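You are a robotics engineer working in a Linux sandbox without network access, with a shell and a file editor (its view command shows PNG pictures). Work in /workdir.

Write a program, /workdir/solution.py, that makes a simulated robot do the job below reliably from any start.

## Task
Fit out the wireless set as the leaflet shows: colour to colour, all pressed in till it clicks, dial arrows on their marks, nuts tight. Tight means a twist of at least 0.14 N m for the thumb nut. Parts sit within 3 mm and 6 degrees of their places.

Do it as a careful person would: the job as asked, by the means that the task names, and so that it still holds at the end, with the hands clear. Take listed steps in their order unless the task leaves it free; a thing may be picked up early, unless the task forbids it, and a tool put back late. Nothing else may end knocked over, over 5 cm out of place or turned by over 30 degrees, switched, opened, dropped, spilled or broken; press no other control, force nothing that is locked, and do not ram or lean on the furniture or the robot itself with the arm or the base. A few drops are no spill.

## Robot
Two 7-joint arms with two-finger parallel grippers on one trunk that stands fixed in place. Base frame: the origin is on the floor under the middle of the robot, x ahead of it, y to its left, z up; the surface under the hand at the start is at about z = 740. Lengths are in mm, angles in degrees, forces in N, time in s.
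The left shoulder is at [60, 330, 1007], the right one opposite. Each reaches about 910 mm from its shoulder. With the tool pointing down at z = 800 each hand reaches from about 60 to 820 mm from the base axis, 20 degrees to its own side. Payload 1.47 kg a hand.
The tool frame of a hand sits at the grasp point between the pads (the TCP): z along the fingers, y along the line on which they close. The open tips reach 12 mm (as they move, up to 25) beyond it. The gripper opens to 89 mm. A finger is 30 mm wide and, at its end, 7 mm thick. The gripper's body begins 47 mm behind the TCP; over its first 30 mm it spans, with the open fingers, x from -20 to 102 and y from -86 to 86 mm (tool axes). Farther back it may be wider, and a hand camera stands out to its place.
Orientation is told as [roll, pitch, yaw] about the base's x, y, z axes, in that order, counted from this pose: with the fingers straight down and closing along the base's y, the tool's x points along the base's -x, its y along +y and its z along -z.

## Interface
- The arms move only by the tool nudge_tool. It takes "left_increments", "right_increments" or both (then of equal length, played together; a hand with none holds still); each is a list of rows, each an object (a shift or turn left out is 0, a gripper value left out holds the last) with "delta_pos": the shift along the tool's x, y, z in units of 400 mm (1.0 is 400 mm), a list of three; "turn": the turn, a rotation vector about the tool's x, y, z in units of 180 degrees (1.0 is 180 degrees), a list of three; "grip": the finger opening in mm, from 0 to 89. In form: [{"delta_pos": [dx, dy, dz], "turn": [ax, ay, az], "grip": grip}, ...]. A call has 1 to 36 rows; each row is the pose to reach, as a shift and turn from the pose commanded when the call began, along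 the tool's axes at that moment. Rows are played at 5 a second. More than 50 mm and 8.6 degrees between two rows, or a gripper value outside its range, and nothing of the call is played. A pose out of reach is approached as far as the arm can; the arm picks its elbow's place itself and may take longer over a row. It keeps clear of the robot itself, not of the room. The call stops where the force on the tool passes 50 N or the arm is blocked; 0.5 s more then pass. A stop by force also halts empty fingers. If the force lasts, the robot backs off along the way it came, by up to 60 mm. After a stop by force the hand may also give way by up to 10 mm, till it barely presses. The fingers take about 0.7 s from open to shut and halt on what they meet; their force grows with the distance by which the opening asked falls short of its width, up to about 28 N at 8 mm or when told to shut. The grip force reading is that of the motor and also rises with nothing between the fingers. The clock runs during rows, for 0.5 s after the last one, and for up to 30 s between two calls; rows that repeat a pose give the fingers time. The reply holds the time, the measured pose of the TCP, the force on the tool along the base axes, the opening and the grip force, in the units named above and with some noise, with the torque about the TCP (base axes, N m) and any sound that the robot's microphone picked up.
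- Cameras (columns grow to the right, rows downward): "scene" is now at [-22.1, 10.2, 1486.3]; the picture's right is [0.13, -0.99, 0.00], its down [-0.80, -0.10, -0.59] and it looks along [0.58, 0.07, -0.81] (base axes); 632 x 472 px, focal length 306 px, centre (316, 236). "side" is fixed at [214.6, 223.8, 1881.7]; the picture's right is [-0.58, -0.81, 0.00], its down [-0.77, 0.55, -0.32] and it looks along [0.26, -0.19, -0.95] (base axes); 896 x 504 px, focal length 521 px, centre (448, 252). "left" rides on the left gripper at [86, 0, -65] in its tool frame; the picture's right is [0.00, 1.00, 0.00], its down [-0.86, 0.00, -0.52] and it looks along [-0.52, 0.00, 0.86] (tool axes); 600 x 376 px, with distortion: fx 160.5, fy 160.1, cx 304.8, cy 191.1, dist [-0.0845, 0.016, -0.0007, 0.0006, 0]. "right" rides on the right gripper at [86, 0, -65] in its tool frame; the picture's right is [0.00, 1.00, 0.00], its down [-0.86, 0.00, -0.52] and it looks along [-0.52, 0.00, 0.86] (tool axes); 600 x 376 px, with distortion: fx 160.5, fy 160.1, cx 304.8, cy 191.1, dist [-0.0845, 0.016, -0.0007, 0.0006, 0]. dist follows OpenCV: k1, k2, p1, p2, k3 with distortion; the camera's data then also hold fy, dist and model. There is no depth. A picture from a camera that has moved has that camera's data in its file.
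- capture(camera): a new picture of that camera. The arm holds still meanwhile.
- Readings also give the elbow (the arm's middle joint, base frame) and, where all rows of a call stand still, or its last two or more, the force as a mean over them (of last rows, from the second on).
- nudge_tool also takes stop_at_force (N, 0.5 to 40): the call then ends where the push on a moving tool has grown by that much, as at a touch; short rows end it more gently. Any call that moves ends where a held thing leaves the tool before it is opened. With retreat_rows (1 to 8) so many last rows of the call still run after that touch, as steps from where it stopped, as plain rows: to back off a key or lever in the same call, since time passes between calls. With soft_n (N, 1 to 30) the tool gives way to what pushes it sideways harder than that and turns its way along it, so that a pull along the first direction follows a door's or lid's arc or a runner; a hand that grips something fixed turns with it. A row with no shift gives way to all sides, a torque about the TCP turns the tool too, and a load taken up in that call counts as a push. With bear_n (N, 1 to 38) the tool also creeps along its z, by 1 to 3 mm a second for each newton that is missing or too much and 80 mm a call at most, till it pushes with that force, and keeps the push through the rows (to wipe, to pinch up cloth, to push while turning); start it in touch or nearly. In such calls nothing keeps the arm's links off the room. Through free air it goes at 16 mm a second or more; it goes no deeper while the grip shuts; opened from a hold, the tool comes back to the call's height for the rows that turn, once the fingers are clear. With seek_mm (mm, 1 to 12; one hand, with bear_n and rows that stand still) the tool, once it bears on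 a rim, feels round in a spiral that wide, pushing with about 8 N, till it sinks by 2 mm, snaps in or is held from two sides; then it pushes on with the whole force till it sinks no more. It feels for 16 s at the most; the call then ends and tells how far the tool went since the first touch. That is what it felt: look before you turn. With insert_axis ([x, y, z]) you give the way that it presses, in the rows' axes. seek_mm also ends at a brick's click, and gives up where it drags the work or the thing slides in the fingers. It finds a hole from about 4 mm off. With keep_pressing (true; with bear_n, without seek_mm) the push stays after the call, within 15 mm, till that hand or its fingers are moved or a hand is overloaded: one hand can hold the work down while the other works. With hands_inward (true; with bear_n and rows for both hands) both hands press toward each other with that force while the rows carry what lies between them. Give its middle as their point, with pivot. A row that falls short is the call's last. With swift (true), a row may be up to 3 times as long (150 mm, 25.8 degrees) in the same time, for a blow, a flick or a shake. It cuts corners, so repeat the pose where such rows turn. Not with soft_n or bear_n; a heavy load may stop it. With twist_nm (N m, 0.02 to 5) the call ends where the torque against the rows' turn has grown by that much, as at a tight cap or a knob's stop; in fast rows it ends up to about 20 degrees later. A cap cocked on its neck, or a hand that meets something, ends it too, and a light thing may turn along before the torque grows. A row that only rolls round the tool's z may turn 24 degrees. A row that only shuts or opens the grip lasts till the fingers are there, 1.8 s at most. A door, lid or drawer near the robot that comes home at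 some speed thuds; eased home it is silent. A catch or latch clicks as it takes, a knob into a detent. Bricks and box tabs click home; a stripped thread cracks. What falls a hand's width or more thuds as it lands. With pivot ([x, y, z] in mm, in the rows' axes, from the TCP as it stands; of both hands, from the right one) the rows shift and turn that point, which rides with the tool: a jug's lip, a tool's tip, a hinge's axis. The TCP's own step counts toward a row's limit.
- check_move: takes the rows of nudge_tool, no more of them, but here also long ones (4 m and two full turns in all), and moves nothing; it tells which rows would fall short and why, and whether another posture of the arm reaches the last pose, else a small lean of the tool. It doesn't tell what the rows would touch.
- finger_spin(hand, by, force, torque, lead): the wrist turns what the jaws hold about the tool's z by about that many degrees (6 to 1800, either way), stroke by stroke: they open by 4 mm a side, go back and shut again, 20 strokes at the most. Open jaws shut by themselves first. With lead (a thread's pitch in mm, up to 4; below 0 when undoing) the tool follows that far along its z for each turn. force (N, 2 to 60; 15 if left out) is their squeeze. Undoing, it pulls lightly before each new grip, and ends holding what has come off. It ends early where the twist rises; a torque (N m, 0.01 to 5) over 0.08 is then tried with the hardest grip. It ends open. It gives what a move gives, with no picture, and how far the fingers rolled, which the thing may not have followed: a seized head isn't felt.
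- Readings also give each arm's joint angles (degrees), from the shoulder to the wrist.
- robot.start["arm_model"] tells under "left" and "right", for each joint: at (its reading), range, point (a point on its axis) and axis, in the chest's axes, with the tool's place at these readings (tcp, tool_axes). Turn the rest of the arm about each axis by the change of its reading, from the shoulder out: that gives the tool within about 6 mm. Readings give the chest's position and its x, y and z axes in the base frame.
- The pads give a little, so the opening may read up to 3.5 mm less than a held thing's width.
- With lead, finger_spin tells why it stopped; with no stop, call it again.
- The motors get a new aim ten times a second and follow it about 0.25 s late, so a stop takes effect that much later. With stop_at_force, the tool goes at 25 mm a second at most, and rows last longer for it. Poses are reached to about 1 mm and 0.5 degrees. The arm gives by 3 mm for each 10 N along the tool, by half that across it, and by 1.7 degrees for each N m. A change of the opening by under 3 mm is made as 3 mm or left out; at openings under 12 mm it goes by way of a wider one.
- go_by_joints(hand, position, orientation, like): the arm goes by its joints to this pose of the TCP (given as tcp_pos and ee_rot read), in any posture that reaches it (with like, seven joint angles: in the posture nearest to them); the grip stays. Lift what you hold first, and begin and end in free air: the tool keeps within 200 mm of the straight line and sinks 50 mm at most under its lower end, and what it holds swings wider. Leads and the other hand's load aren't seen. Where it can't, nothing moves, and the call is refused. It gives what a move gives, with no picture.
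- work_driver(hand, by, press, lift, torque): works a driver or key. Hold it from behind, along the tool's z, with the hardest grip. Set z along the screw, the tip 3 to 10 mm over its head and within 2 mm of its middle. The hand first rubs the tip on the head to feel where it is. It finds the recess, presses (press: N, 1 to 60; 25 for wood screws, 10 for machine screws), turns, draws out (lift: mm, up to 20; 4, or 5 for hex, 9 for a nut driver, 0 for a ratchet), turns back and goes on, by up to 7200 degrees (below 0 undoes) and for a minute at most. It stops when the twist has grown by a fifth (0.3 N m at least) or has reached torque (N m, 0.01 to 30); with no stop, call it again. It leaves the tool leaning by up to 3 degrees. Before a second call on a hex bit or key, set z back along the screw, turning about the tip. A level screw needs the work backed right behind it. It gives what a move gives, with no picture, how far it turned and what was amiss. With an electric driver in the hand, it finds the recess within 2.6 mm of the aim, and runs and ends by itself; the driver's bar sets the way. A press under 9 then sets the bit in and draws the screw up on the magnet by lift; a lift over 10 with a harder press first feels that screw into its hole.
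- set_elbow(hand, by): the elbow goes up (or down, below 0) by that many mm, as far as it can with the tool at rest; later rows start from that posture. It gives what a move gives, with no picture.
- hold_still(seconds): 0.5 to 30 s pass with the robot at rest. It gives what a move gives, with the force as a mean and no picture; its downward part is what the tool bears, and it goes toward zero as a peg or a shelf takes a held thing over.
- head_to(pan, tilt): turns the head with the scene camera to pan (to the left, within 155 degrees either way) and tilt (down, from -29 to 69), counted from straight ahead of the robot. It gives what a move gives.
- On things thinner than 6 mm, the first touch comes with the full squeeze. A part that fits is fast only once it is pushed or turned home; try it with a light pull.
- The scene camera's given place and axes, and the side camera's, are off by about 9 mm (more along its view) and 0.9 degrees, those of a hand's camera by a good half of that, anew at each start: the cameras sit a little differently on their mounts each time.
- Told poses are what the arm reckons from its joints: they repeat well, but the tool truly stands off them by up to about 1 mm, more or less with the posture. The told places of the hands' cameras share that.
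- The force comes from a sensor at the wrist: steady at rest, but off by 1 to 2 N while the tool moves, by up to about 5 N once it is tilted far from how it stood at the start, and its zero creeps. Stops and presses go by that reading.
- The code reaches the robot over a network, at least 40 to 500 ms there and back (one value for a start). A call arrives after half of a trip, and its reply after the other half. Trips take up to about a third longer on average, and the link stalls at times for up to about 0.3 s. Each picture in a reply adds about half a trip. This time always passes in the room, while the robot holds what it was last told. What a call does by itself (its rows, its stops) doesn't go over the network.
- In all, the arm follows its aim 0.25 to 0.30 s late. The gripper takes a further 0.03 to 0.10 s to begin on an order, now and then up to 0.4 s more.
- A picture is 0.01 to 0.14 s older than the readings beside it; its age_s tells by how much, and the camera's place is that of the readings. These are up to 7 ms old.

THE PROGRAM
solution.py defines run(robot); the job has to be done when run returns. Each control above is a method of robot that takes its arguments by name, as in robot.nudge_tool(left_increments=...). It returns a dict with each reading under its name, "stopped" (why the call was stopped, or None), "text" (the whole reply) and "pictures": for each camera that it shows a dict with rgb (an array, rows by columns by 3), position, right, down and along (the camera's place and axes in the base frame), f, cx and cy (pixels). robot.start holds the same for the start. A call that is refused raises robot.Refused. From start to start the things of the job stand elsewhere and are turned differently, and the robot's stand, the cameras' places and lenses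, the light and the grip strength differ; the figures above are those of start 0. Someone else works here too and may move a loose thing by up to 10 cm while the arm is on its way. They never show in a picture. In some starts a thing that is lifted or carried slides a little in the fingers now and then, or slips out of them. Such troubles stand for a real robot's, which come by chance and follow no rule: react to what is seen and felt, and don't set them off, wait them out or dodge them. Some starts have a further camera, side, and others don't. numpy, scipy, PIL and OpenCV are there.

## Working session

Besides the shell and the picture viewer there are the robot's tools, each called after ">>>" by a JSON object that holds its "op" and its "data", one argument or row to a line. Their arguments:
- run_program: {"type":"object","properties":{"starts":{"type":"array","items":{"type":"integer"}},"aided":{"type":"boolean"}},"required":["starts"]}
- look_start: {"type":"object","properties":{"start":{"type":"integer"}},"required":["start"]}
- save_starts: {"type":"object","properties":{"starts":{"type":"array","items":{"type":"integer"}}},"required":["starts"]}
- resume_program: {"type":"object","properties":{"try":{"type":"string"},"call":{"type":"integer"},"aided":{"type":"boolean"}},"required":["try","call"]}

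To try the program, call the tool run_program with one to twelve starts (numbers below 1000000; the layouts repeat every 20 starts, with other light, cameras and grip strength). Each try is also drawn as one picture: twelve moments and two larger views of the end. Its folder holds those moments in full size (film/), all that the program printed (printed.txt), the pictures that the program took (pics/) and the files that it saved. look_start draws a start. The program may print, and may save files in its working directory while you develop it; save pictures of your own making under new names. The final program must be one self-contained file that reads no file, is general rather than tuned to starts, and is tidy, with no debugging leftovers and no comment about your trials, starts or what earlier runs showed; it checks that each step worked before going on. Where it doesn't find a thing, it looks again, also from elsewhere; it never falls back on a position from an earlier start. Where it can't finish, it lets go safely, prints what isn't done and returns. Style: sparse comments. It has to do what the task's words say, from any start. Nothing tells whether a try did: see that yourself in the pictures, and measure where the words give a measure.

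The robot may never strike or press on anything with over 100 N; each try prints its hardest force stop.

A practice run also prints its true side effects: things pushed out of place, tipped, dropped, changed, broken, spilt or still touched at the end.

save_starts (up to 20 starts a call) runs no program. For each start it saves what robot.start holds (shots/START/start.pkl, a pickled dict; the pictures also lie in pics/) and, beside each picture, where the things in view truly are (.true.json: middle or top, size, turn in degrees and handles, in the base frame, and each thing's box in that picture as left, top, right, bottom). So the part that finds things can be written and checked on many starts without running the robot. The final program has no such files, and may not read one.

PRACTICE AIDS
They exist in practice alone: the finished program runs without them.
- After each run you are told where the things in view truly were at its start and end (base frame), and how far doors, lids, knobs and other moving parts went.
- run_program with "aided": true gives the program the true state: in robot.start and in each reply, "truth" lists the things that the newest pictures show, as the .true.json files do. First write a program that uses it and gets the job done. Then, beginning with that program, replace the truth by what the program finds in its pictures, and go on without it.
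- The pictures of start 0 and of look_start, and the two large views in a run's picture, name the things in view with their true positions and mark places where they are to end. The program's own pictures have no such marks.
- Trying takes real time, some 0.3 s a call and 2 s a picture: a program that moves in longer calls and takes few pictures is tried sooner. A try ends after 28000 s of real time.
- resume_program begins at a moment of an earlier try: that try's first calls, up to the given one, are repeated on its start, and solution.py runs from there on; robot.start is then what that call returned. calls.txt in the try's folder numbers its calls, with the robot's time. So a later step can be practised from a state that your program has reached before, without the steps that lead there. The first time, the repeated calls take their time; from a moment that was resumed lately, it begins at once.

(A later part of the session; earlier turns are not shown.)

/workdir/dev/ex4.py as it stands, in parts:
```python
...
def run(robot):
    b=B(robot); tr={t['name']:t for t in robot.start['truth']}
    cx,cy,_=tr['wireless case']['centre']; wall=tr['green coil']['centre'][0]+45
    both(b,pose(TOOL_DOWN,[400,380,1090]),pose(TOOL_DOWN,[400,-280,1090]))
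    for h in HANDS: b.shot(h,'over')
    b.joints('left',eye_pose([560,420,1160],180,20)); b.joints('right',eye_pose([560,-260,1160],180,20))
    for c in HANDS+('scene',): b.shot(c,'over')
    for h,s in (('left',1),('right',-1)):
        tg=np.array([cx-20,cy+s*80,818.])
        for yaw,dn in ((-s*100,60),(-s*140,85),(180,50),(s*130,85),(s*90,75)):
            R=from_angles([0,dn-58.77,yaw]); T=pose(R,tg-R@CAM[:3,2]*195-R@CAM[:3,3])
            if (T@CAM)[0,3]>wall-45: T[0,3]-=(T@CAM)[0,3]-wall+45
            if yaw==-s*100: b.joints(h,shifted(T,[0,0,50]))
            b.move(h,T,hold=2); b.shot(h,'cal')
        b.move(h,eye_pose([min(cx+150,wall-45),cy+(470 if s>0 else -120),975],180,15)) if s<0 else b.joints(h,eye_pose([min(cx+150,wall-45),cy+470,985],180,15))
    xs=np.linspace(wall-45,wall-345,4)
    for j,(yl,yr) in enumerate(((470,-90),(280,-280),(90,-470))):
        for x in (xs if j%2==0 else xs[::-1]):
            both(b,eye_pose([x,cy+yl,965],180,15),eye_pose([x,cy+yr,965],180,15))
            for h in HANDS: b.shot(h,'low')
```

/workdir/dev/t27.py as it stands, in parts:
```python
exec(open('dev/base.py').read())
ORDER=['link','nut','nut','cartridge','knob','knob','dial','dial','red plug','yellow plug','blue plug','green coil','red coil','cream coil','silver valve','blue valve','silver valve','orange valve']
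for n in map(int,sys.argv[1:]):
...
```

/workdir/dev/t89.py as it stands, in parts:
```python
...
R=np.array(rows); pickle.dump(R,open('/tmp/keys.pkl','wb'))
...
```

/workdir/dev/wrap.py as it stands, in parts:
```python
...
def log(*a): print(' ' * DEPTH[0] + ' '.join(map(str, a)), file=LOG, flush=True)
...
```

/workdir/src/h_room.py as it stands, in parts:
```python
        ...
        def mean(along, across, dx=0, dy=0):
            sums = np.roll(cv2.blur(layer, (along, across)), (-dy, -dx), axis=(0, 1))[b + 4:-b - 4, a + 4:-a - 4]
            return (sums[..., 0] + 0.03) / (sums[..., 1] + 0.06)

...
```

```bash
cd /workdir && sed -n 1195,1500p runs/021_start1010/log.txt | grep "< inspect\|< route\|< snatch\|stop_at_force\| g [0-9]\.[0-9] \| g [1-5][0-9]\.[0-9] \|! close_on\|< close_on" | sed 's/row [0-9]* ([a-z]*): the force on the tool changed by as much as was asked;/TOUCH/; s/cream coil/C/g; s/-> .*//' | cut -c1-175 | head -60; ls ds/ | head -5; ls -la ds/6 | head; ls runs/016_start706 runs/018_start804
```

```text
 < inspect [v886 v889 v891] <C [ 648.5 -191.1  788.4] z[17 60 78] x103 s=0.50 | T-off [ -1.5  -2.9 -16.4] yaw=-106.0 tilt=39> cpu 1.1
 < route move 5.7 ['grip right w56 [-12.9  -0.    3.5] z[ 97   0 -26] x-180', 'grip left w19 [ 0.   0.1 38. ] z[   0    0 -100] x-90'] 
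  #896 nudge r t=1831 [ 649.9 -199.8  798.3] [ 18. -37.  82.] F [ 0.7 -0.1  0.2] g 76.0 {'stop_at_force': 7}   2s
  #897 nudge r t=1832 [ 653.  -208.2  799.9] [ 18. -37.  82.] F [ 2.8 -8.8  1. ] g 18.4    4s
 ! close_on TROUBLE the C was not caught
 < inspect [v911 v914 v916] <C [ 632.1 -192.4  784.9] z[26 51 82] x106 s=0.55 | T-off [ -6.1  -0.6 -14.9] yaw=-89.0 tilt=52> cpu 1.0
 < route move 8.1 ['grip right w56 [-13.6   0.    0. ] z[100   0   0] x-90', 'grip left w19 [-0.  -0.1 38. ] z[   0    0 -100] x90'] 
  #921 nudge r t=1869 [ 635.7 -203.8  791. ] [ -54.   39. -139.] F [0.6 0.1 0.5] g 68.8 {'stop_at_force': 7}   2s
  #922 nudge r t=1870 [ 635.8 -203.1  790.5] [ -54.   39. -139.] F [0.9 0.1 0.3] g 0.0  row 1 (right): the held thing left the tool  4s
 ! close_on TROUBLE the C was not caught
 < inspect [v1018 v1021 v1024 v1027 v1030] <C [698.2 160.2 859.5] z[  0   0 100] x176 s=0.36 | T-off [-102.2 -348.2  -94.5] yaw=-68.0 tilt=76> cpu 3.3
 < route move 1.8 ['grip left w19 [-0.  -3.7 30. ] z[  0  26 -97] x-90'] 
  #1031 nudge l t=2032 [685.2 129.7 932.5] [  0. -24.  60.] F [-0.8 -0.6  0. ] g 39.2    3s
  #1032 go_by l t=2034 [ 429.3  180.9 1079.6] [ -0.   0. 135.] F [-0.6 -0.3  0.3] g 39.2    3s
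  #1033 go_by l t=2037 [699.8 175.8 933.4] [  0. -15. -94.] F [-0.6 -0.6  0. ] g 39.2    3s
  #1035 nudge l t=2039 [699.4 169.7 910.8] [  0. -15. -94.] F [-0.9 -0.5  0.1] g 39.2    2s
  #1036 nudge l t=2040 [698.7 163.4 889.3] [  0. -15. -94.] F [-0.6 -0.4  0.3] g 39.2 {'stop_at_force': 7}   2s
  #1037 nudge l t=2042 [698.7 163.7 889.3] [  0. -15. -94.] F [-0.8 -0.5  0.1] g 0.0    1s
  #1038 nudge l t=2043 [698.7 163.7 889.3] [  0. -15. -94.] F [-0.9 -0.5  0.1] g 38.8    1s
  #1039 nudge l t=2045 [699.9 176.4 933.1] [  0. -15. -94.] F [-0.9 -0.5  0.1] g 38.8    2s
 ! close_on TROUBLE the C was not caught
 < inspect [v1050 v1053 v1056 v1059 v1062] <C [693.7 158.2 859.5] z[  0   0 100] x-9 s=0.32 | T-off [ -97.7 -346.2  -94.5] yaw=-68.0 tilt=76> cpu 3.2
 < route move 3.8 ['grip left w19 [ 0.  -3.7 30. ] z[  0  26 -97] x-90'] 
  #1066 nudge l t=2085 [692.1 149.5 911.3] [ -0. -15.  80.] F [-0.6 -0.7  0.2] g 38.8    1s
  #1067 nudge l t=2087 [693.2 155.2 889.7] [ -0. -15.  80.] F [-0.7 -0.8  0.2] g 38.8 {'stop_at_force': 7}   2s
  #1068 nudge l t=2088 [693.2 155.  889.8] [ -0. -15.  80.] F [-0.7 -0.8  0.1] g 0.0    1s
  #1069 nudge l t=2089 [693.2 155.  889.7] [ -0. -15.  80.] F [-0.7 -0.7  0.1] g 38.8    1s
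  #1070 nudge l t=2091 [691.1 143.1 932.8] [ -0. -15.  80.] F [-0.7 -0.7  0.1] g 38.8    1s
 ! close_on TROUBLE the C was not caught
 < inspect [v1080 v1083 v1086 v1089 v1092] <C [692.8 152.9 859.5] z[  0   0 100] x-4 s=0.37 | T-off [ -96.8 -340.9  -94.5] yaw=-68.0 tilt=76> cpu 3.7
 < route move 5.4 ['grip left w19 [ 0.  14.2 32.4] z[  0 -50 -87] x-90'] 
  #1093 nudge l t=2126 [677.1 129.2 932.1] [ -0. -24.  60.] F [-0.8 -0.7  0.1] g 39.2    3s
  #1094 go_by l t=2128 [ 640.2  166.2 1121.4] [-0. 30. 85.] F [-0.9 -0.6 -0.2] g 39.2    2s
  #1095 go_by l t=2130 [695.6 189.3 930.6] [-0. 30. 86.] F [-0.2  0.  -0.3] g 39.2    1s
  #1097 nudge l t=2131 [695.3 178.1 911.7] [-0. 30. 86.] F [-0.7 -0.4 -0.1] g 39.2    2s
  #1098 nudge l t=2133 [694.  166.8 891.8] [-0. 30. 86.] F [-0.7 -0.3  0. ] g 39.2 {'stop_at_force': 7}   2s
  #1099 nudge l t=2134 [694.1 167.  891.9] [-0. 30. 86.] F [-0.6 -0.4 -0.1] g 0.0    1s
  #1100 nudge l t=2136 [694.1 167.  892. ] [-0. 30. 86.] F [-0.6 -0.3 -0.1] g 38.8    1s
  #1101 nudge l t=2137 [695.2 189.8 931.1] [-0. 30. 86.] F [-0.7 -0.4 -0.1] g 38.8    2s
 ! close_on TROUBLE the C was not caught
R0.pkl
R1.pkl
R10.pkl
R11.pkl
R12.pkl
runs/016_start706:
calls.txt
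events.pkl
film.png
log.txt
printed.txt
solution.py

runs/018_start804:
calls.txt
events.pkl
film.png
log.txt
printed.txt
solution.pyls: cannot access 'ds/6': No such file or directory
```

```bash
cd /workdir && sed -n 1650,2100p runs/021_start1014/log.txt | grep "> advance\|< inspect\|< route\|< snatch\|< put_aside\|< in_the\|nudge\|! close_on\|< close_on\|~ " | grep -v " g 88\.[0-9] \| g 89.0" | sed 's/row [0-9]* ([a-z]*): the force on the tool changed by as much as was asked;/TOUCH/; s/ valve/V/g; s/-> .*//' | cut -c1-175 | head -90
```

```text
 < inspect [v1192 v1195 v1197] <orangeV [695.2 397.  759.1] z[-99  -8  13] x-175 s=0.44 > cpu 1.3
 < route move inf [] 
 < in_the_way [] cpu 0.0
 < snatch [3.58 grip left w63 [-18.   -1.1  32.2] z[ 87  15 -47] x-88] cpu 2.0
  #1201 nudge l t=2419 [657.9 398.5 802.5] [ 22.  -4. -99.] F [ 0.   0.8 -0.9] g 67.6    2s
  #1202 nudge l t=2421 [665.7 395.1 780.9] [ 22.  -4. -99.] F [-0.1  0.6 -0.9] g 67.6 {'stop_at_force': 7}   2s
  #1203 nudge l t=2422 [667.  395.7 784.8] [ 23.  -4. -99.] F [-2.   0.3  3.6] g 58.4    2s
 < close_on  cpu 0.1
 #1204 nudge l t=2425 [666.6 395.4 794.3] [ 23.  -4. -99.] F [-1.6  0.1  2.9] g 50.4    3s
 #1205 nudge l t=2426 [665.8 395.5 834.4] [ 22.  -4. -99.] F [-0.3  0.3 -1.3] g 0.0  row 3 (left): the held thing left the tool  2s
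 ~ the left hand was stopped: stopped in row 3 (left hand): the held thing left the tool; the commanded
 ~ the orangeV slipped out
> advance <orangeV [709.4 398.2 764.2] z[-98 -22   1] x145 s=0.48 > seat orangeV
 < inspect [v1229 v1232 v1235] <orangeV [708.5 395.9 761. ] z[-98 -14  13] x-174 s=0.49 > cpu 0.7
 < route move inf [] 
 < in_the_way [] cpu 0.0
 < snatch [3.60 grip left w59 [-17.   -5.   33.7] z[ 84  23 -49] x-86] cpu 2.0
  #1240 nudge l t=2485 [668.5 399.2 803.6] [  26.   -6. -100.] F [-0.1  0.3 -1.2] g 64.9    2s
  #1241 nudge l t=2487 [676.8 395.8 782.7] [  26.   -6. -100.] F [-0.4  0.1 -1.2] g 64.9 {'stop_at_force': 7}   2s
  #1242 nudge l t=2489 [677.4 396.3 785.8] [  26.   -6. -100.] F [-1.6  0.4  3.3] g 54.4    3s
 < close_on  cpu 0.3
 #1243 nudge l t=2491 [677.5 395.8 797.1] [  26.   -6. -100.] F [-0.6  0.2  2.5] g 44.3    3s
 #1244 nudge l t=2492 [677.6 396.3 797.1] [  26.   -6. -100.] F [-2.3 -0.7  4.7] g 44.3    1s
 #1245 nudge l t=2493 [676.6 395.5 832.3] [  24.   -6. -100.] F [-0.2  0.2 -1.4] g 0.0  row 3 (left): the held thing left the tool  2s
 ~ the left hand was stopped: stopped in row 3 (left hand): the held thing left the tool; the commanded
 ~ the orangeV slipped out
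> advance <orangeV [725.6 395.1 762.5] z[-98 -18  13] x-170 s=0.52 > seat orangeV
 < inspect [v1269 v1272 v1275] <orangeV [726.6 393.8 760.2] z[-98 -17  12] x-170 s=0.46 > cpu 0.9
 < route move inf [] 
 < in_the_way [] cpu 0.0
 < snatch [3.74 grip left w63 [-17.8  -6.6  30.4] z[ 87  16 -46] x-89] cpu 2.1
  #1280 nudge l t=2552 [690.2 397.1 802.5] [ 23.  -3. -98.] F [ 0.   0.  -1.1] g 68.9    2s
  #1281 nudge l t=2554 [698.1 395.2 780.9] [ 23.  -3. -98.] F [-0.5  0.4 -1.3] g 68.9 {'stop_at_force': 7}   2s
  #1282 nudge l t=2556 [699.3 395.1 785. ] [ 24.  -3. -98.] F [-1.7 -0.8  3.3] g 56.7    2s
 < close_on  cpu 0.4
 #1283 nudge l t=2558 [697.8 395.6 794.2] [ 23.  -3. -98.] F [-1.1  0.2  0.7] g 48.3    3s
 #1284 nudge l t=2559 [697.8 394.7 827.9] [ 23.  -3. -98.] F [-0.3  0.1 -1.9] g 0.0  row 3 (left): the held thing left the tool  2s
 ~ the left hand was stopped: stopped in row 3 (left hand): the held thing left the tool; the commanded
 ~ the orangeV slipped out
  ~ out of reach
> advance <orangeV [745.7 396.6 762.9] z[-97 -20  13] x-171 s=0.49 > seat orangeV
 < inspect [v1413 v1416 v1419] <orangeV [745.  396.  760.6] z[-97 -24  10] x-173 s=0.45 > cpu 0.8
 < route move 14.7 ['grip left w26 [-22.   -6.2 -43.9] z[ 83  23 -50] x-164', 'grip right w44 [ 2.5  1.5 42. ] z[-22 -13 -97] x-149'] 
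 < in_the_way [] cpu 0.0
 < snatch [2.15 grip left w29 [-19.7  -2.4 -42.9] z[ 94  23 -24] x147] cpu 2.1
  #1420 nudge l t=2737 [691.3 467.4 815.4] [   0.   -9. -125.] F [-0.4  0.4 -1.6] g 34.9    4s
  #1423 nudge l t=2740 [783.1 413.2 797.8] [  10.   11. -177.] F [-0.5  0.2 -1.2] g 34.9    1s
  #1424 nudge l t=2742 [785.8 410.  789.7] [  11.   11. -177.] F [-0.6  0.4 -0.2] g 34.9 {'stop_at_force': 7} TOUCH t  2s
  #1425 nudge l t=2743 [784.8 410.7 790. ] [  11.   11. -177.] F [0.  0.3 0.4] g 34.9    2s
  #1426 nudge l t=2744 [777.4 417.5 819.2] [  10.   11. -177.] F [-0.6  1.2 -1.7] g 34.9    1s
  #1427 nudge l t=2745 [779.8 415.3 819.9] [  11.   11. -177.] F [-0.4  0.6 -1.3] g 34.9    1s
  ~ the orangeV was not caught
 ! close_on TROUBLE the orangeV was not caught
> advance <orangeV [745.  396.  760.6] z[-97 -24  10] x-173 s=0.45 > seat orangeV
 < inspect [v1441 v1444 v1447] <orangeV [744.4 397.3 759.6] z[-97 -22  13] x-172 s=0.45 > cpu 0.9
 < route move 16.9 ['grip left w26 [-22.   -6.2 -43.9] z[ 83  23 -50] x-164', 'grip right w44 [ 2.5  1.5 42. ] z[-22 -13 -97] x-149'] 
 < in_the_way [] cpu 0.0
 < snatch [3.47 grip left w62 [-18.   -5.1  31.5] z[ 86  18 -47] x-90] cpu 2.0
  #1450 nudge l t=2785 [706.5 397.9 802.9] [ 23.  -2. -99.] F [-0.6  0.6 -1.9] g 66.8    2s
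  #1451 nudge l t=2787 [714.7 396.2 781.9] [ 23.  -2. -99.] F [-0.6  0.1 -1.4] g 66.8 {'stop_at_force': 7}   2s
  #1452 nudge l t=2789 [715.7 396.3 785.7] [ 24.  -2. -99.] F [-2.8  0.4  3.2] g 56.5    3s
 < close_on  cpu 0.1
 #1453 nudge l t=2791 [714.5 396.1 794.4] [ 23.  -2. -99.] F [-1.5  0.5  0.1] g 50.0    3s
 #1454 nudge l t=2792 [715.1 396.  832.7] [ 23.  -2. -99.] F [-0.8  0.4 -1.2] g 0.0  row 3 (left): the held thing left the tool  2s
 ~ the left hand was stopped: stopped in row 3 (left hand): the held thing left the tool; the commanded
 ~ the orangeV slipped out
> advance <orangeV [748.3 392.1 759.1] z[-99   2  13] x-180 s=0.39 > seat orangeV
 < inspect [v1480 v1483 v1486] <orangeV [751.3 390.8 760. ] z[-99   3  13] x159 s=0.44 > cpu 0.9
 < route move 16.0 ['grip left w26 [-21.  -13.5 -33.5] z[ 73  47 -50] x-147', 'grip right w44 [ 2.5  1.6 42. ] z[-22 -14 -97] x-147'] 
 < in_the_way [] cpu 0.0
 < snatch [2.86 grip left w31 [-18.8  -8.7 -28.7] z[ 86  35 -37] x-123] cpu 1.9
  #1487 nudge l t=2855 [693.1 463.  811.5] [   0.   -9. -125.] F [-0.9  0.5 -1.5] g 34.9    4s
  #1491 nudge l t=2860 [780.5 405.3 795.9] [  23.    8. -161.] F [-0.9  0.6 -1.5] g 34.9    2s
  #1492 nudge l t=2862 [782.4 399.1 782.6] [  23.    8. -161.] F [-0.4  0.3 -1.1] g 34.9 {'stop_at_force': 7} TOUCH t  3s
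  #1493 nudge l t=2863 [782.4 399.2 782.6] [  22.    8. -161.] F [-1.2  0.3  0.5] g 34.9    2s
  #1494 nudge l t=2864 [778.4 414.7 816.4] [  22.    8. -161.] F [-0.7  0.8 -1.5] g 34.9    2s
  ~ the orangeV was not caught
 ! close_on TROUBLE the orangeV was not caught
> advance <orangeV [753.  388.2 759.5] z[-97  20  13] x158 s=0.45 > seat orangeV
```

```bash
cd /workdir && f(){ sed -n $2,$3p runs/021_start$1/log.txt | grep -v "> size_up\|> route\|> inspect\|< size_up\|> fit_hold\|study_hold" | sed 's/row [0-9]* ([a-z]*): the force on the tool changed by as much as was asked;/TOUCH/; s/ F \[[^]]*\]//' | cut -c1-${4:-190}; }; f 1002 733 750; echo; f 1004 808 822; echo; f 1014 838 851; echo; f 1000 632 646
```

```text
    #530 nudge r t=1269 [ 329.7 -439.6 1130. ] [  0.  -0. -90.] g 88.7    3s
    #531 go_by r t=1271 [502.  -14.7 924.7] [  0.  61. -80.] g 88.7    3s
    #533 go_by r t=1274 [ 467.2 -151.4 1204. ] [  0.  61. -80.] g 88.7    3s
    #534 go_by r t=1278 [520.2 -29.1 970.5] [110.  -0. -49.] g 88.7    5s
    #536 go_by r t=1281 [ 468.8 -127.8 1160.9] [180. -71. -60.] g 88.7    3s
    #537 go_by r t=1282 [ 519.9    3.7 1050.4] [-180.  -71.  -60.] g 88.7    2s
    #539 go_by r t=1285 [ 328.9 -441.  1130. ] [   0.   -0. -180.] g 88.7    3s
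    < fit_hold [[490.   54.3 981.7] z[72 49 50] x-37 0.66 0.62] cpu 0.7
   < show_hold  left <red plug [490.   55.1 982. ] z[72 49 50] x-37 s=0.64 | T-off [ 0.  -1.1  0. ] yaw=148.0 tilt=60> cpu 1.6
  > close_on <red plug [490.   55.1 982. ] z[72 49 50] x-37 s=0.64 | T-off [ 0.  -1.1  0. ] yaw=148.0 tilt=60> grip right w14 [ 0.  0. 36.] z[   0    0 -100] x52 [v541]
   ~ out of reach
  ! close_on TROUBLE out of reach
 ! hand_over TROUBLE out of reach
! advance TROUBLE out of reach
> recover seat red plug
 #542 nudge l t=1289 [ 471.4   59.9 1015.3] [  48.   30. -146.] g 13.6    2s

    #605 go_by r t=1377 [578.4 -13.6 969.8] [110.  -0.  -9.] g 88.3    5s
    #607 go_by r t=1380 [ 511.2   49.3 1145.9] [ -1. -59. 121.] g 88.3    3s
    #608 go_by r t=1381 [ 510.6   49.4 1095.9] [ -0. -59. 120.] g 88.3    1s
    #610 go_by r t=1384 [ 583.    16.6 1007.3] [60.  0. -9.] g 88.3    3s
    #612 go_by r t=1388 [ 331.  -439.1 1129.6] [ 0. -0. 60.] g 88.3    5s
    < fit_hold [[505.5  58.7 992.7] z[-1 73 69] x-14 0.54 0.47] cpu 0.9
   < show_hold  left <red plug [505.2  59.5 991.3] z[-1 72 69] x12 s=0.71 | T-off [ 0.8  0.5 -0.3] yaw=-163.0 tilt=47> cpu 1.5
  > close_on <red plug [505.2  59.5 991.3] z[-1 72 69] x12 s=0.71 | T-off [ 0.8  0.5 -0.3] yaw=-163.0 tilt=47> grip right w14 [13.3 -9.3 17. ] z[-41  29 -87] x-35 [v614]
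   ~ out of reach
  ! close_on TROUBLE out of reach
 ! hand_over TROUBLE out of reach
! advance TROUBLE out of reach
> recover seat red plug

    #631 go_by r t=1379 [ 541.5  -49.1 1015.8] [ -60.    0. -131.] g 88.8    2s
    #633 go_by r t=1381 [ 567.1  -18.8 1208.1] [  0.  61. -80.] g 88.8    3s
    #634 go_by r t=1383 [566.7 -19.3 927.3] [  0.  62. -80.] g 88.8    2s
    #636 go_by r t=1385 [ 329.8 -440.8 1130. ] [  0.   0. -60.] g 88.8    3s
    < fit_hold [[554.6  52.8 982.3] z[ 51 -66  55] x3 0.42 0.34] cpu 0.6
   < show_hold  left <yellow plug [554.6  50.5 984.9] z[ 51 -66  55] x3 s=0.65 | T-off [ 0.4  1.5 -0.9] yaw=157.0 tilt=57> cpu 1.2
  > close_on <yellow plug [554.6  50.5 984.9] z[ 51 -66  55] x3 s=0.65 | T-off [ 0.4  1.5 -0.9] yaw=157.0 tilt=57> grip right w14 [ 0.   0.9 30.5] z[  0 -50 -87] x-90 [v638]
   ~ out of reach
  ! close_on TROUBLE out of reach
 ! hand_over TROUBLE out of reach
! advance TROUBLE out of reach
> recover seat yellow plug

    #496 go_by l t=1041 [580.2 106.8 983.7] [-110.   -0.    9.] g 88.4    5s
    #498 go_by l t=1042 [ 590.2   75.9 1009.1] [-60.   0. -11.] g 88.4    2s
    #500 go_by l t=1046 [ 430.   360.5 1080.5] [   0.    0. -135.] g 88.4    4s
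    #501 go_by l t=1048 [ 497.1  153.3 1008.8] [ 60.   0. 111.] g 88.4    4s
    #503 go_by l t=1052 [ 330.6  439.3 1129.9] [  0.   0. 120.] g 88.4    4s
    < fit_hold [[502.1  64.5 993.1] z[77 57 30] x-22 0.65 0.65] cpu 0.6
   < show_hold  right <knob [502.   65.1 993.8] z[77 56 29] x-23 s=0.75 | T-off [-0.  -0.1 -0.8] yaw=-51.0 tilt=73> cpu 1.3
  > close_on <knob [502.   65.1 993.8] z[77 56 29] x-23 s=0.75 | T-off [-0.  -0.1 -0.8] yaw=-51.0 tilt=73> grip left w24 [ 0.4  1.9 23.5] z[  5  25 -97] x78 [v505]
   ~ out of reach
  ! close_on TROUBLE out of reach
 ! hand_over TROUBLE out of reach
! advance TROUBLE out of reach
> recover seat knob
```

```bash
cd /workdir && f(){ sed -n $2,$3p runs/021_start$1/log.txt | grep -v "> size_up\|> route\|> inspect\|< size_up\|> fit_hold\|study_hold" | sed 's/row [0-9]* ([a-z]*): the force on the tool changed by as much as was asked;/TOUCH/; s/ F \[[^]]*\]//; s/green coil/G/g' | cut -c1-${4:-170}; }; f 1011 1036 1225 | grep -v "^ *#.*go_by.*XX" | head -120
```

```text
  #753 go_by l t=1559 [ 530.7   59.8 1099.9] [   0.   45. -131.] g 19.2   ['stops so far: 2'] 4s
  #754 go_by l t=1560 [530.7  60.  989.9] [  -0.   45. -131.] g 19.2   ['stops so far: 2'] 2s
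  #755 go_by r t=1563 [574.6   7.  882.3] [ -1.  86. -60.] g 88.5   ['stops so far: 2'] 5s
  #757 go_by r t=1566 [ 429.9 -360.7 1080.6] [  -0.    0. -135.] g 88.5   ['stops so far: 2'] 4s
  STRAYED [-17.   1.  12. 143.  65.  95.  14.] [ -7.   1.   2. 143.  65.  96.  14.]
  #758 go_by r t=1568 [ 346.5 -124.6  965.2] [-62. -68. 173.] g 88.5   ['stops so far: 2'] 3s
  #759 go_by r t=1570 [ 428.3 -154.8  927.8] [110.  -1. -49.] g 88.5   ['stops so far: 2'] 3s
  #760 go_by r t=1571 [524.9 -53.  927.7] [110.  -0. -49.] g 88.5   ['stops so far: 2'] 2s
  ~ no clear way
  #762 go_by r t=1575 [ 428.3 -154.6  927.2] [110.  -1. -49.] g 88.5   ['stops so far: 2'] 5s
  #763 go_by r t=1579 [ 330.1 -440.8 1130.5] [ 0. -0. 60.] g 88.5   ['stops so far: 2'] 5s
  #764 go_by r t=1582 [ 428.1 -154.2  926.9] [110.  -1. -49.] g 88.5   ['stops so far: 2'] 5s
  #765 go_by r t=1584 [210.8 -26.8 961.9] [124. -21.  18.] g 88.5   ['stops so far: 2'] 2s
  #766 go_by r t=1586 [ 112.8 -161.5  894.5] [112. -37.  93.] g 88.5   ['stops so far: 2'] 3s
  #767 go_by r t=1588 [ 295.1 -200.8  843. ] [ 97. -26. 170.] g 88.5   ['stops so far: 2'] 3s
  #768 go_by r t=1590 [416.   61.9 928. ] [ 110.   -0. -129.] g 88.5   ['stops so far: 2'] 3s
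  REFUSED go_by_joints it found no way there; nothing moved [ 47.  46.  10. 109. -31. 120.  59.] from [ 72.  55.   6.  90. -85. 124.  52.]
  #771 go_by r t=1592 [392.  -99.6 865.1] [  99.  -12. -159.] g 88.5   ['stops so far: 2'] 2s
  REFUSED go_by_joints it found no way there; nothing moved [ 47.  46.  10. 109. -31. 120.  59.] from [ 60.  51.   7. 100. -58. 121.  55.]
  ~ the arms would come too close
  #773 nudge r t=1596 [369.  -44.9 855.9] [  99.  -12. -159.] g 88.5 {'stop_at_force': 6}  ['stops so far: 2'] 4s
  #774 go_by r t=1598 [416.6  62.2 927.9] [ 110.   -0. -129.] g 88.5   ['stops so far: 2'] 3s
  REFUSED go_by_joints it found no way there; nothing moved [ 48.  47.   9. 109. -31. 119.  59.] from [ 73.  55.   4.  90. -84. 123.  52.]
  #776 go_by r t=1600 [392.9 -99.3 864.5] [  99.  -12. -159.] g 88.5   ['stops so far: 2'] 2s
  REFUSED go_by_joints it found no way there; nothing moved [ 48.  47.   9. 109. -31. 119.  59.] from [ 60.  51.   7.  99. -58. 121.  56.]
  ~ the arms would come too close
  #778 nudge r t=1603 [369.3 -45.  855.2] [  99.  -12. -159.] g 88.5 {'stop_at_force': 6}  ['stops so far: 2'] 5s
  ~ no clear way
  #779 nudge r t=1609 [346.5   9.4 845.7] [  99.  -12. -159.] g 88.5 {'stop_at_force': 6}  ['stops so far: 2'] 8s
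  ~ the right arm is hemmed in
 ! show_hold TROUBLE the right arm is hemmed in
! advance TROUBLE the right arm is hemmed in
> recover seat G
 #780 nudge l t=1611 [ 531.    59.4 1014.6] [  -0.   45. -131.] g 18.9   ['stops so far: 2'] 2s
 > show_hold left <G [539.1  68.7 985.2] z[  0   0 100] x139 s=0.56 | T-off [ -0.1   0.3 -14.2] yaw=-41.0 tilt=1>
  #781 go_by l t=1612 [530.8  60.3 990. ] [  -0.   45. -131.] g 18.9   ['stops so far: 2'] 2s
  ~ no clear way
  ~ no clear way
  #782 nudge r t=1622 [292.1 -11.3 858.8] [  99.  -12. -159.] g 88.5 {'stop_at_force': 6}  ['stops so far: 2'] 13s
  #783 go_by r t=1628 [ 323.3 -364.  1058. ] [ 123.    4. -163.] g 88.5   ['stops so far: 2'] 7s
  #784 go_by r t=1629 [ 256.9 -434.1 1019. ] [ 61.  42. 118.] g 88.5   ['stops so far: 2'] 2s
  #785 go_by r t=1631 [ 329.7 -440.1 1129.7] [ 0.  0. 30.] g 88.5   ['stops so far: 2'] 2s
  #786 go_by r t=1634 [633.3  21.1 966.7] [85.  0. 11.] g 88.5   ['stops so far: 2'] 4s
  REFUSED go_by_joints it found no way there; nothing moved [-90.  40.  79. 169. 122.  75.  70.] from [ -3.  48.  20.  81.  74.  79. 145.]
  #789 go_by r t=1636 [ 574.5 -109.9  978.2] [112.   2. -19.] g 88.5   ['stops so far: 2'] 3s
  REFUSED go_by_joints it found no way there; nothing moved [-90.  40.  79. 169. 122.  75.  70.] from [-46.  44.  49. 125.  98.  78. 108.]
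  #791 go_by r t=1637 [ 510.6 -143.1  987. ] [114.   2. -35.] g 88.5   ['stops so far: 2'] 2s
  REFUSED go_by_joints it found no way there; nothing moved [-90.  40.  79. 169. 122.  75.  70.] from [-68.  42.  64. 147. 111.  76.  89.]
  ~ the arms would come too close
  #793 go_by r t=1640 [ 330.5 -440.4 1130.3] [-0. -0.  0.] g 88.5   ['stops so far: 2'] 4s
  #794 go_by r t=1642 [ 217.4 -430.7 1020.7] [56. 42. 98.] g 88.5   ['stops so far: 2'] 3s
  REFUSED go_by_joints it found no way there; nothing moved [ 29.   9.  19. 155. -68. 134.  77.] from [-18. -16.  22. 138. -26. 115. 107.]
  #796 go_by r t=1644 [ 250.3 -436.2 1039.3] [ 98.  29. 157.] g 88.5   ['stops so far: 2'] 2s
  REFUSED go_by_joints it found no way there; nothing moved [ 29.   9.  19. 155. -68. 134.  77.] from [  5.  -3.  21. 146. -47. 124.  92.]
  #798 nudge r t=1649 [ 323.8 -363.  1057.3] [ 124.    3. -163.] g 88.5 {'stop_at_force': 8}  ['stops so far: 2'] 6s
  #799 go_by r t=1653 [469.1 -10.7 938.3] [-110.   -0.  109.] g 88.5   ['stops so far: 2'] 5s
  #800 go_by r t=1655 [452.7 127.1 938.2] [-110.   -0.  109.] g 88.5   ['stops so far: 2'] 3s
  #802 go_by r t=1661 [292.3 -10.9 858.4] [  99.  -12. -159.] g 88.5   ['stops so far: 2'] 7s
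  #803 go_by r t=1663 [483.6 116.3 881.6] [  0.  86. 140.] g 88.5   ['stops so far: 2'] 3s
  #805 go_by r t=1666 [292.2 -10.7 858.5] [  99.  -12. -159.] g 88.5   ['stops so far: 2'] 4s
  #806 go_by r t=1668 [ 322.8 -363.2 1057.6] [ 124.    4. -163.] g 88.5   ['stops so far: 2'] 4s
  #807 go_by r t=1670 [ 254.6 -434.  1024.1] [ 62.  43. 118.] g 88.5   ['stops so far: 2'] 2s
  #808 go_by r t=1671 [ 329.7 -440.4 1130.7] [ 0.  0. 30.] g 88.5   ['stops so far: 2'] 2s
  < fit_hold [[539.   69.4 959.5] z[  1   0 100] x139 0.69 0.67] cpu 1.3
 < show_hold  left <G [538.9  69.6 960.6] z[  0   0 100] x139 s=0.56 | T-off [ -0.9  -0.6 -14.6] yaw=-41.0 tilt=0> cpu 13.1
 > lay_down left <G [538.9  69.6 960.6] z[  0   0 100] x139 s=0.56 | T-off [ -0.9  -0.6 -14.6] yaw=-41.0 tilt=0> arr(32, 4, 4)
  ~ there is no room for the hand
 ! lay_down TROUBLE there is no room for the hand
 > lay_down left <G [538.9  69.6 960.6] z[  0   0 100] x139 s=0.56 | T-off [ -0.9  -0.6 -14.6] yaw=-41.0 tilt=0> arr(32, 4, 4)
  ~ there is no room for the hand
 ! lay_down TROUBLE there is no room for the hand
 > lay_down left <G [538.9  69.6 960.6] z[  0   0 100] x139 s=0.56 | T-off [ -0.9  -0.6 -14.6] yaw=-41.0 tilt=0> arr(32, 4, 4)
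  #810 go_by l t=1676 [523.4 483.1 856.6] [-68.  21. 139.] g 18.9   ['stops so far: 2'] 7s
  #811 nudge l t=1677 [523.1 483.1 841.4] [-68.  21. 139.] g 18.9   ['stops so far: 2'] 2s
   < fit_hold [[533.5 511.6 824.9] z[ 21 -84  49] x90 0.79 0.67] cpu 0.1
  #813 nudge l t=1678 [523.1 483.2 841.6] [-68.  21. 139.] g 18.9   ['stops so far: 2'] 1s
  #814 nudge l t=1680 [523.1 483.5 807.6] [-68.  21. 139.] g 18.9 {'stop_at_force': 4}  ['stops so far: 2'] 4s
  #815 nudge l t=1682 [523.3 483.6 805.8] [-68.  21. 139.] g 18.9 {'stop_at_force': 3} TOUCH t ['stops so far: 2'] 3s
  > let_go left <G [535.6 509.  791.1] z[  0 -87  50] x90 s=0.56 | T-off [-3.6 17.  -9.1] yaw=-90.0 tilt=60>
   #816 nudge l t=1683 [523.2 483.6 805.6] [-68.  21. 139.] g 32.4   ['stops so far: 2'] 2s
   #817 nudge l t=1684 [516.1 477.6 809.3] [-68.  21. 139.] g 32.4   ['stops so far: 2'] 2s
   #818 nudge l t=1686 [488.  452.6 823.2] [-68.  21. 139.] g 32.4   ['stops so far: 2'] 3s
  < let_go  left cpu 0.0
 < lay_down  left cpu 0.2
 > seek_near <G None s=0.56 > [535.7 509.1 786.8]
  #819 nudge l t=1687 [488.  452.9 823.3] [-68.  21. 139.] g 88.8   ['stops so far: 2'] 1s
  #820 go_by l t=1689 [485.8 392.5 932.7] [-68.  21. 139.] g 88.8   ['stops so far: 2'] 1s
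  #821 go_by l t=1691 [542.  519.6 864.2] [   0.   31. -120.] g 88.8   ['stops so far: 2'] 2s
  #823 go_by l t=1693 [511.2 508.9 875.4] [ 0. -4.  0.] g 88.8   ['stops so far: 2'] 2s
  #825 go_by l t=1698 [556.8 495.9 875.5] [  0.  -4. 150.] g 88.8   ['stops so far: 2'] 4s
  #827 go_by l t=1701 [535.7 484.2 876. ] [-0. -4. 90.] g 88.8   ['stops so far: 2'] 2s
  > find [<G None s=0.56 >] [v822 v824 v826 v828] [535.7 509.1 771. ]
  < find  [<G [519.4 504.2 765.5] z[-32 -95   0] x-64 s=0.75 | T-off [ 3.6 14.8 -0.5] yaw=-108.0 tilt=90>] cpu 0.6
 < seek_near  <G [519.4 504.2 765.5] z[-32 -95   0] x-64 s=0.75 | T-off [ 3.6 14.8 -0.5] yaw=-108.0 tilt=90> cpu 1.0
< recover  cpu 14.3
> track_case
 #829 go_by l t=1704 [608.8 159.  946.7] [-0. -4. 30.] g 88.8   ['stops so far: 2'] 2s
 #831 go_by l t=1708 [705.8 178.2 926.5] [ -0.  11. 180.] g 88.8   ['stops so far: 2'] 4s
 #833 go_by l t=1711 [644.8 220.2 947.4] [  0.  -4. -90.] g 88.8   ['stops so far: 2'] 2s
< track_case  cpu 0.3
> advance <G [519.4 504.2 765.5] z[-32 -95   0] x-64 s=0.75 | T-off [ 3.6 14.8 -0.5] yaw=-108.0 tilt=90> seat G
  #835 go_by l t=1713 [531.3 482.6 928.6] [ -0.  11. -60.] g 88.8   ['stops so far: 2'] 2s
  #836 go_by l t=1715 [531.2 483.7 818.4] [  0.  11. -60.] g 88.8   ['stops so far: 2'] 2s
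  #838 go_by l t=1718 [ 430.   360.4 1080.5] [  -0.    0. -135.] g 88.8   ['stops so far: 2'] 2s
  #839 go_by l t=1720 [529.8 498.6 822.1] [  0. -24. 150.] g 88.8   ['stops so far: 2'] 2s
  #841 go_by l t=1722 [556.5 495.9 876. ] [ -0.  -4. 150.] g 88.8   ['stops so far: 2'] 1s
  #842 go_by l t=1724 [512.9 494.5 821.9] [  0. -24.  60.] g 88.8   ['stops so far: 2'] 2s
 < inspect [v837 v840 v843] <G [519.4 504.2 765.5] z[-33 -94   0] x57 s=0.74 | T-off [ 3.6 14.8 -0.5] yaw=-108.0 tilt=90> cpu 1.1
 < route move 14.8 ['grip left w72 [-15.7   0.    4.5] z[ 87   0 -50] x-0'] -> [649.6 333.8 880.5] z[  0   0 100] x90 SEAT cpu 0.7
 > in_the_way <G [519.4 504.2 765.5] z[-33 -94   0] x57 s=0.74 | T-off [ 3.6 14.8 -0.5] yaw=-108.0 tilt=90>
 < in_the_way [] cpu 0.2
 > close_on <G [519.4 504.2 765.5] z[-33 -94   0] x57 s=0.74 | T-off [ 3.6 14.8 -0.5] yaw=-108.0 tilt=90> grip left w72 [-15.7   0.    4.5] z[ 87   0 -50] x-0
  #844 go_by l t=1727 [510.6 478.3 820.2] [  0. -30.  70.] g 88.8   ['stops so far: 2'] 2s
  #846 nudge l t=1728 [514.6 489.8 801. ] [  0. -30.  70.] g 88.8   ['stops so far: 2'] 1s
  #847 nudge l t=1730 [518.3 500.4 781.6] [  0. -30.  70.] g 88.8 {'stop_at_force': 7}  ['stops so far: 2'] 1s
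  #848 nudge l t=1732 [518.3 500.2 781.8] [  0. -30.  70.] g 72.0   ['stops so far: 2'] 3s
 < close_on  <G [519.4 504.2 765.5] z[-33 -94   0] x57 s=0.74 | T-off [ 3.6 14.8  0.5] yaw=-35.0 tilt=90> cpu 0.1
 #849 nudge l t=1733 [518.2 499.9 793.7] [  0. -30.  70.] g 72.0   ['stops so far: 2'] 2s
 #850 nudge l t=1735 [517.8 499.7 836.7] [  0. -30.  70.] g 8.4  row 3 (left): the held thing left the tool ['stops so far: 2'] 2s
 ~ the left hand was stopped: stopped in row 3 (left hand): the held thing left the tool; the commanded
```

```bash
cd /workdir && cat > dev/t113.py <<'EOF'
exec(open('/workdir/dev/base.py').read())
import re,collections
ref=[]
for d in sorted(glob.glob('/workdir/runs/02[01]_*')):
    ctx=[]
    for l in open(d+'/log.txt'):
        s=l.strip()
        if s.startswith('> '): ctx.append(s.split()[1])
        elif s[:2] in('< ','! ') and ctx: ctx.pop()
        if s.startswith('REFUSED go_by'):
            m=re.findall(r'\[([^\]]*)\]',s); q,f=(np.array(x.split(),float) for x in m[-2:])
            ref.append((d[-4:],ctx[-1] if ctx else '',s[21:45],q,f))
print(len(ref),collections.Counter(r[1] for r in ref),collections.Counter(r[2] for r in ref))
seen=set();Q=[]
for r in ref:
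    k=(r[0],tuple((r[3]/8).round()))
    if k not in seen: seen.add(k);Q.append(r)
print(len(Q))
for r in Q:
    if r[1]=='show_hold' and r[0]>'1': print(r[0],r[3].astype(int),r[4].astype(int))
EOF
python dev/t113.py | head -70; sed -n 1,66p src/b_kin.py | grep -n "def \|low\|high" 
```

```text
273 Counter({'show_hold': 188, 'lay_down': 35, 'insert': 31, 'hand_over': 12, 'sweep': 4, 'close_on': 2, 'inspect': 1}) Counter({'it found no way there; n': 273})
165
t923 [ 63  27   9 144 -74 123 -78] [ -24  -34    1  121    1   94 -113]
t923 [ 80  20  -4 157 -85 117 -76] [   1  -36  -14  121   -8   94 -132]
t923 [ 78  42  -6 118 -51 141  24] [ 47 -36 -14 150 -43 113 -59]
t923 [  64    7  -10  167  -97  114 -103] [ -20  -34   -2  121   -1   94 -141]
t923 [  71   62   10   85  -80  137 -125] [  60  -21   11  154  -41  104 -164]
t923 [ 48  46   8 110 -30 119  59] [ 23  38  13 129  23 115  65]
t923 [ 35  42  11 119  -4 117  62] [ 23  38  13 129  23 115  65]
t923 [-17  72  61 150 136  94  80] [-24  18  33 136  70  94  56]
t923 [-21  45  47 143 103  94  68] [-24  18  33 136  70  94  56]
t924 [ 46  24   0 157 -55 129  84] [ 10  14  -6 136 -24 113  91]
t924 [ 59  26  19 147 -74 129 -66] [   8  -29    3  158  -34   73 -116]
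t924 [ 61  15   5 165 -95 119  40] [  5 -37 -17 120 -10  95 -70]
t924 [-15  46  14  89  73 122  50] [  8  24 -11  76  46 126 -42]
t924 [ 71  40   8 122 -53 140  80] [-24 -34   1 121   1  93  37]
t924 [ 48   9   4 143  22 -41  28] [  7 -34  25 139  74  13 -25]
t924 [ 26  19  17 162 -63 133  86] [ 14   0 -14 126  -7  76 124]
t924 [ 46  16  17 166 -95 120  95] [-18 -34  -3 121  -1  94  70]
t924 [ -7  36   2 100  80 127 -42] [-17 -34  -3 121  -2  94 130]
t924 [  57   21   11  164 -114  121 -150] [  18   -7    5  142  -57  107 -146]
t924 [  3  16  -4 156 -80 138 107] [-20 -10   4 138 -37 116 128]
t924 [ 73  44   6 117 -52 140  78] [ 36  12   0 129 -32 103  58]
t925 [  80   20   -8  169 -103  120  -64] [  28   -7   -3  145  -52  106 -103]
t925 [ 19  -5  11 134  58  16 -70] [ 21   5  18 135 117 -52 -54]
t925 [-26  17 -31 131 121 147 103] [ -8  52   4  56  68 120  65]
t925 [-24   4 -24 129  91 134  94] [-24  -9 -16 126  61 120  86]
t925 [  7   8  -3 118 119  94  39] [ 13  14 -31  90  78 134 -22]
t925 [ 10  11 -17 104  99 114   9] [ 13  14 -31  90  78 134 -22]
t937 [ 27  -6   4 135  54  15 -65] [ 22   6   6 147  53 -22 -32]
t937 [-11  73  52 127 157 106 128] [-23  58  42 150 152 115 138]
t937 [  64   59    4   78 -108  105 -135] [  63   32    4  129 -137   98 -105]
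t937 [ 50  20 -11 169 -72 117  94] [-23   2 -20 124  -6  86 108]
t937 [ 71  50   4 113 -56 145 166] [ 59  13  10 160 -98  97 119]
t937 [ 67  33   6 136 -52 134  76] [ 15 -24  12 149 -28  93  38]
t937 [-31 -11  16 135 -20  -5  22] [-20  42  -8 119 -18 -43  13]
1000 [ 92  35 -65 154 -71 125  99] [ 41   7 -30 136 -35 103  70]
1000 [ 41  22  32 155 -57 137 102] [-31 -31  13 153  -6  66  56]
1000 [ 78  33   2 137 -50 135  92] [ 29   7  22 146 -45 126  82]
1000 [ 74  19   1 112 -77 136  38] [ 28  -1   7 116 -38 109  -6]
1002 [ 67  38  -4 122 -46 136 160] [ 13 -31  16 156 -29  83  77]
1002 [ 48 -13  -8 157  25 -20  32] [ 10   1  18 131  36  32 -19]
1002 [-52  -9  88 169 158 165 158] [-92  23  71 143  96 120 141]
1002 [ 49  19  22 156 -51 132 101] [  7  -7  18 155 -26  98  77]
1002 [ 68  31   9 121 -51 145  62] [   6   -5   31  168 -131   78  -83]
1002 [-85  61  84 168 130  68 142] [-74  11  62 143  78  80 146]
1002 [ 65  32  10 122 -39 139  75] [ 67  49   1  74 -47 131  52]
1002 [ 57  44  25 119 -76 166 -26] [ 44  17  26 138 -68 130 -65]
1002 [ 58  43  24 119 -76 165 -27] [  58   39   31  110 -103  128  -39]
1004 [ 91   2 -54 128  94 -12  48] [ 85 -30 -70 142  79  32   5]
1004 [ -8  47  26  86  79 105  55] [-23 -34   1 121   1  93  98]
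1004 [ 53  34  12 138 -91 142 -20] [-22 -34   0 121   0  93 -52]
1004 [ 80  64  -8  70 -69 131  40] [ 54  34  12 138 -91 141 -20]
1004 [ 63   7 -13 113 -46  72 115] [  8  -6  -8 152 -70 -22  46]
1004 [ 36   1 -10 133 -58  25  80] [  8  -6  -8 152 -70 -22  46]
1004 [ 55  34  11 138 -91 141 -20] [  3 -10  -6 142 -74  87 -49]
1004 [ 68  46  -2 106 -76 120  55] [ 84  58 -16  73 -60  98 130]
1004 [ 76  52  -9  89 -68 109  93] [ 84  58 -16  73 -60  98 130]
1004 [ 74  49  -7  98 -71 114  73] [ 79  52 -13  90 -66 107  92]
1004 [  62   38    7  140 -106  133   21] [ 53   6  10 166 -93  99 -54]
1004 [  62   38    7  139 -106  133   20] [ 77  57  -3  74 -68 104 134]
1004 [ 69  48   2 107 -87 119  77] [ 77  57  -3  74 -68 104 134]
1004 [ 30  20  -5 161 -66 116 107] [-47   0   9 130 -13  90  42]
1004 [ 46  24  -4 158 -57 126  83] [  9  14  -8 138 -26 110  91]
1005 [ 24  36  15 138 -53 135  67] [-13  29  22 121   6 121  71]
1005 [ 24  14 -20 156 -81 123 108] [  1 -10 -10 138 -40 108  88]
1005 [  34   13  -16  153 -107  112   10] [  2   2  -5 147 -61 116  98]
1005 [  71   50   11   94 -115  140  -49] [  75   26  -12  149 -134  103  -90]
1005 [ -6 -26   5 148 -32  16  42] [ -7  14 -12 150  -9 -29   8]
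1005 [-93  41  80 169 122  74  70] [ -4  47  21  82  73  79 145]
7:    def __init__(self, model, chest):
15:        self.low, self.high = np.array(model["range"], float).T
19:    def hinge(point, axis, degrees):
23:    def forward(self, q):
31:    def postures(self, tools, step=10.0):
34:        rolls = np.arange(self.low[6] + 5, self.high[6] - 4, step)
41:        middle, folded = (self.low + self.high) / 2, angle_about(w[3], fore, upper)
64:    def margin(self, q):
65:        return np.min(np.minimum(q - self.low, self.high - q), axis=-1)
```

```bash
cd /workdir && cat dev/t108.py; cat fakeall.sh; python - <<'EOF'
import re,glob,collections,numpy as np
from scipy.spatial.transform import Rotation as R
# per helper view in show_hold: tool z-up component vs calls needed / refusals
rows=[]
for d in sorted(glob.glob('/workdir/runs/02[01]_*')):
    ctx=[];cur=None
    L=open(d+'/log.txt').read().splitlines()
    for i,l in enumerate(L):
        s=l.strip()
        if s.startswith('> show_hold'): cur=dict(h=s.split()[2][0],calls=[],ref=0,tr=0)
        elif cur and s[:11] in('< show_hold','! show_hold'):
            rows.append(cur);cur=None
        elif cur:
            if s.startswith('REFUSED'): cur['ref']+=1
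            if s.startswith('~'): cur['tr']+=1
            if s.startswith('#') and s.split()[2]!=cur['h']:
                m=re.findall(r'\[([^\]]*)\]',s); cur['calls'].append((int(s.split()[0][1:]),np.array(m[0].split(),float),np.array(m[1].split(),float)))
out=collections.defaultdict(list)
for r in rows:
    c=r['calls']; ups=[]
    for a,b in zip(c,c[1:]):
        if b[0]-a[0]==2: ups.append((R.from_euler('xyz',a[2],degrees=True).as_matrix()@[0,0,-1])[2])
    if ups: out[round(max(ups),1)].append((len(c),r['ref'],r['tr']))
for k in sorted(out): print(k,len(out[k]),np.mean(out[k],axis=0).round(1))
EOF
```

```text
# offline: new look_at_load on earlier show_hold situations
exec(open('/workdir/dev/t93.py').read().split("if __name__")[0])
import collections
cnt=collections.Counter()
for run in sys.argv[1:]:
    r=Run(run); seen=collections.Counter()
    for e in r.named('study_hold')+r.named('show_hold'):
        a=e['args'][0]
        if a[5] is None: continue
        sort=a[5][1].split()[-1]; seen[sort]+=1
        if seen[sort]>1: continue
        j=job_at(r,e); arm=hold_in(j,a); t0=time.time()
        def travel(self,q,tool,world,bounds,stages):
            try: way=self.find_way(q,world,bounds)
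            except Trouble: cnt["noway"]+=1; print("   noway",np.round(self.q),np.round(q),self.room_at(np.array([self.q,q]),world)[1]); raise
            if len(way)>stages: cnt["winding"]+=1; print("   winding",len(way),np.round(self.q),np.round(q)); raise Trouble('winding')
            put(self,q,self.width)
            if self.load: self.load.frame=self.tool@self.hold
        Arm.travel=travel
        class V: pass
        def capture(self):
            v=V(); v.camera=self.camera; v.eye=(self.tool@CAMERA)[:3,3]; return v
        Arm.capture=capture
        tools = pose(spin(Z, np.arange(0, 360, 15)) @ arm.tool[:3, :3], j.middle())
        j.go(arm, tools[np.argmin(arm.reach(tools, j.world(arm), arm.q)[0] + 8 * np.abs(np.abs(tools[:, 1, 1]) - 0.75))])
        vs=j.look_at_load(arm); c=arm.load.frame[:3,3]
        print(run[-3:],arm.hand[0],'%-12s'%a[5][1],'tilt %2.0f'%angle_between(arm.tool[:3,2],-Z),'yy %.2f'%arm.tool[1,1],'|',*['d%3.0f y%3.0f x%3.0f z%3.0f |'%(np.linalg.norm(v.eye-c),*[angle_between(v.eye-c,arm.tool[:3,k]) for k in (1,0,2)]) for v in vs],'%.1fs'%(time.time()-t0))
print(cnt)
export OMP_NUM_THREADS=1
cd /workdir; echo $@ | tr ' ' '\n' | xargs -P2 -I{} sh -c 'python dev/fake.py {} > /tmp/fake{}.out 2>&1'
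for n in $@; do echo "$n $(tail -1 /tmp/fake$n/log.txt | cut -d' ' -f3-9) | $(cat /tmp/fake$n.out | tr '\n' ' ' | sed 's/Not done: //g' | cut -c1-300) | $(grep -h "~ \|FAKE" /tmp/fake$n/log.txt | sed 's/^ *//; s/UNREACHED.*//; s/~ //' | cut -c1-34 | sort | uniq -c | tr -s ' ' | tr '\n' ';')"; done
-0.1 44 [10.7  0.1  0.4]
-0.0 1 [13.  2.  1.]
0.2 1 [19.  3.  3.]
0.3 215 [10.7  0.6  0.6]
0.4 16 [14.8  2.2  1.8]
0.5 2 [13.5  2.5  3. ]
0.6 2 [17.5  6.   2. ]
0.7 1 [15.  4.  1.]
0.9 1 [22.  3.  1.]
```

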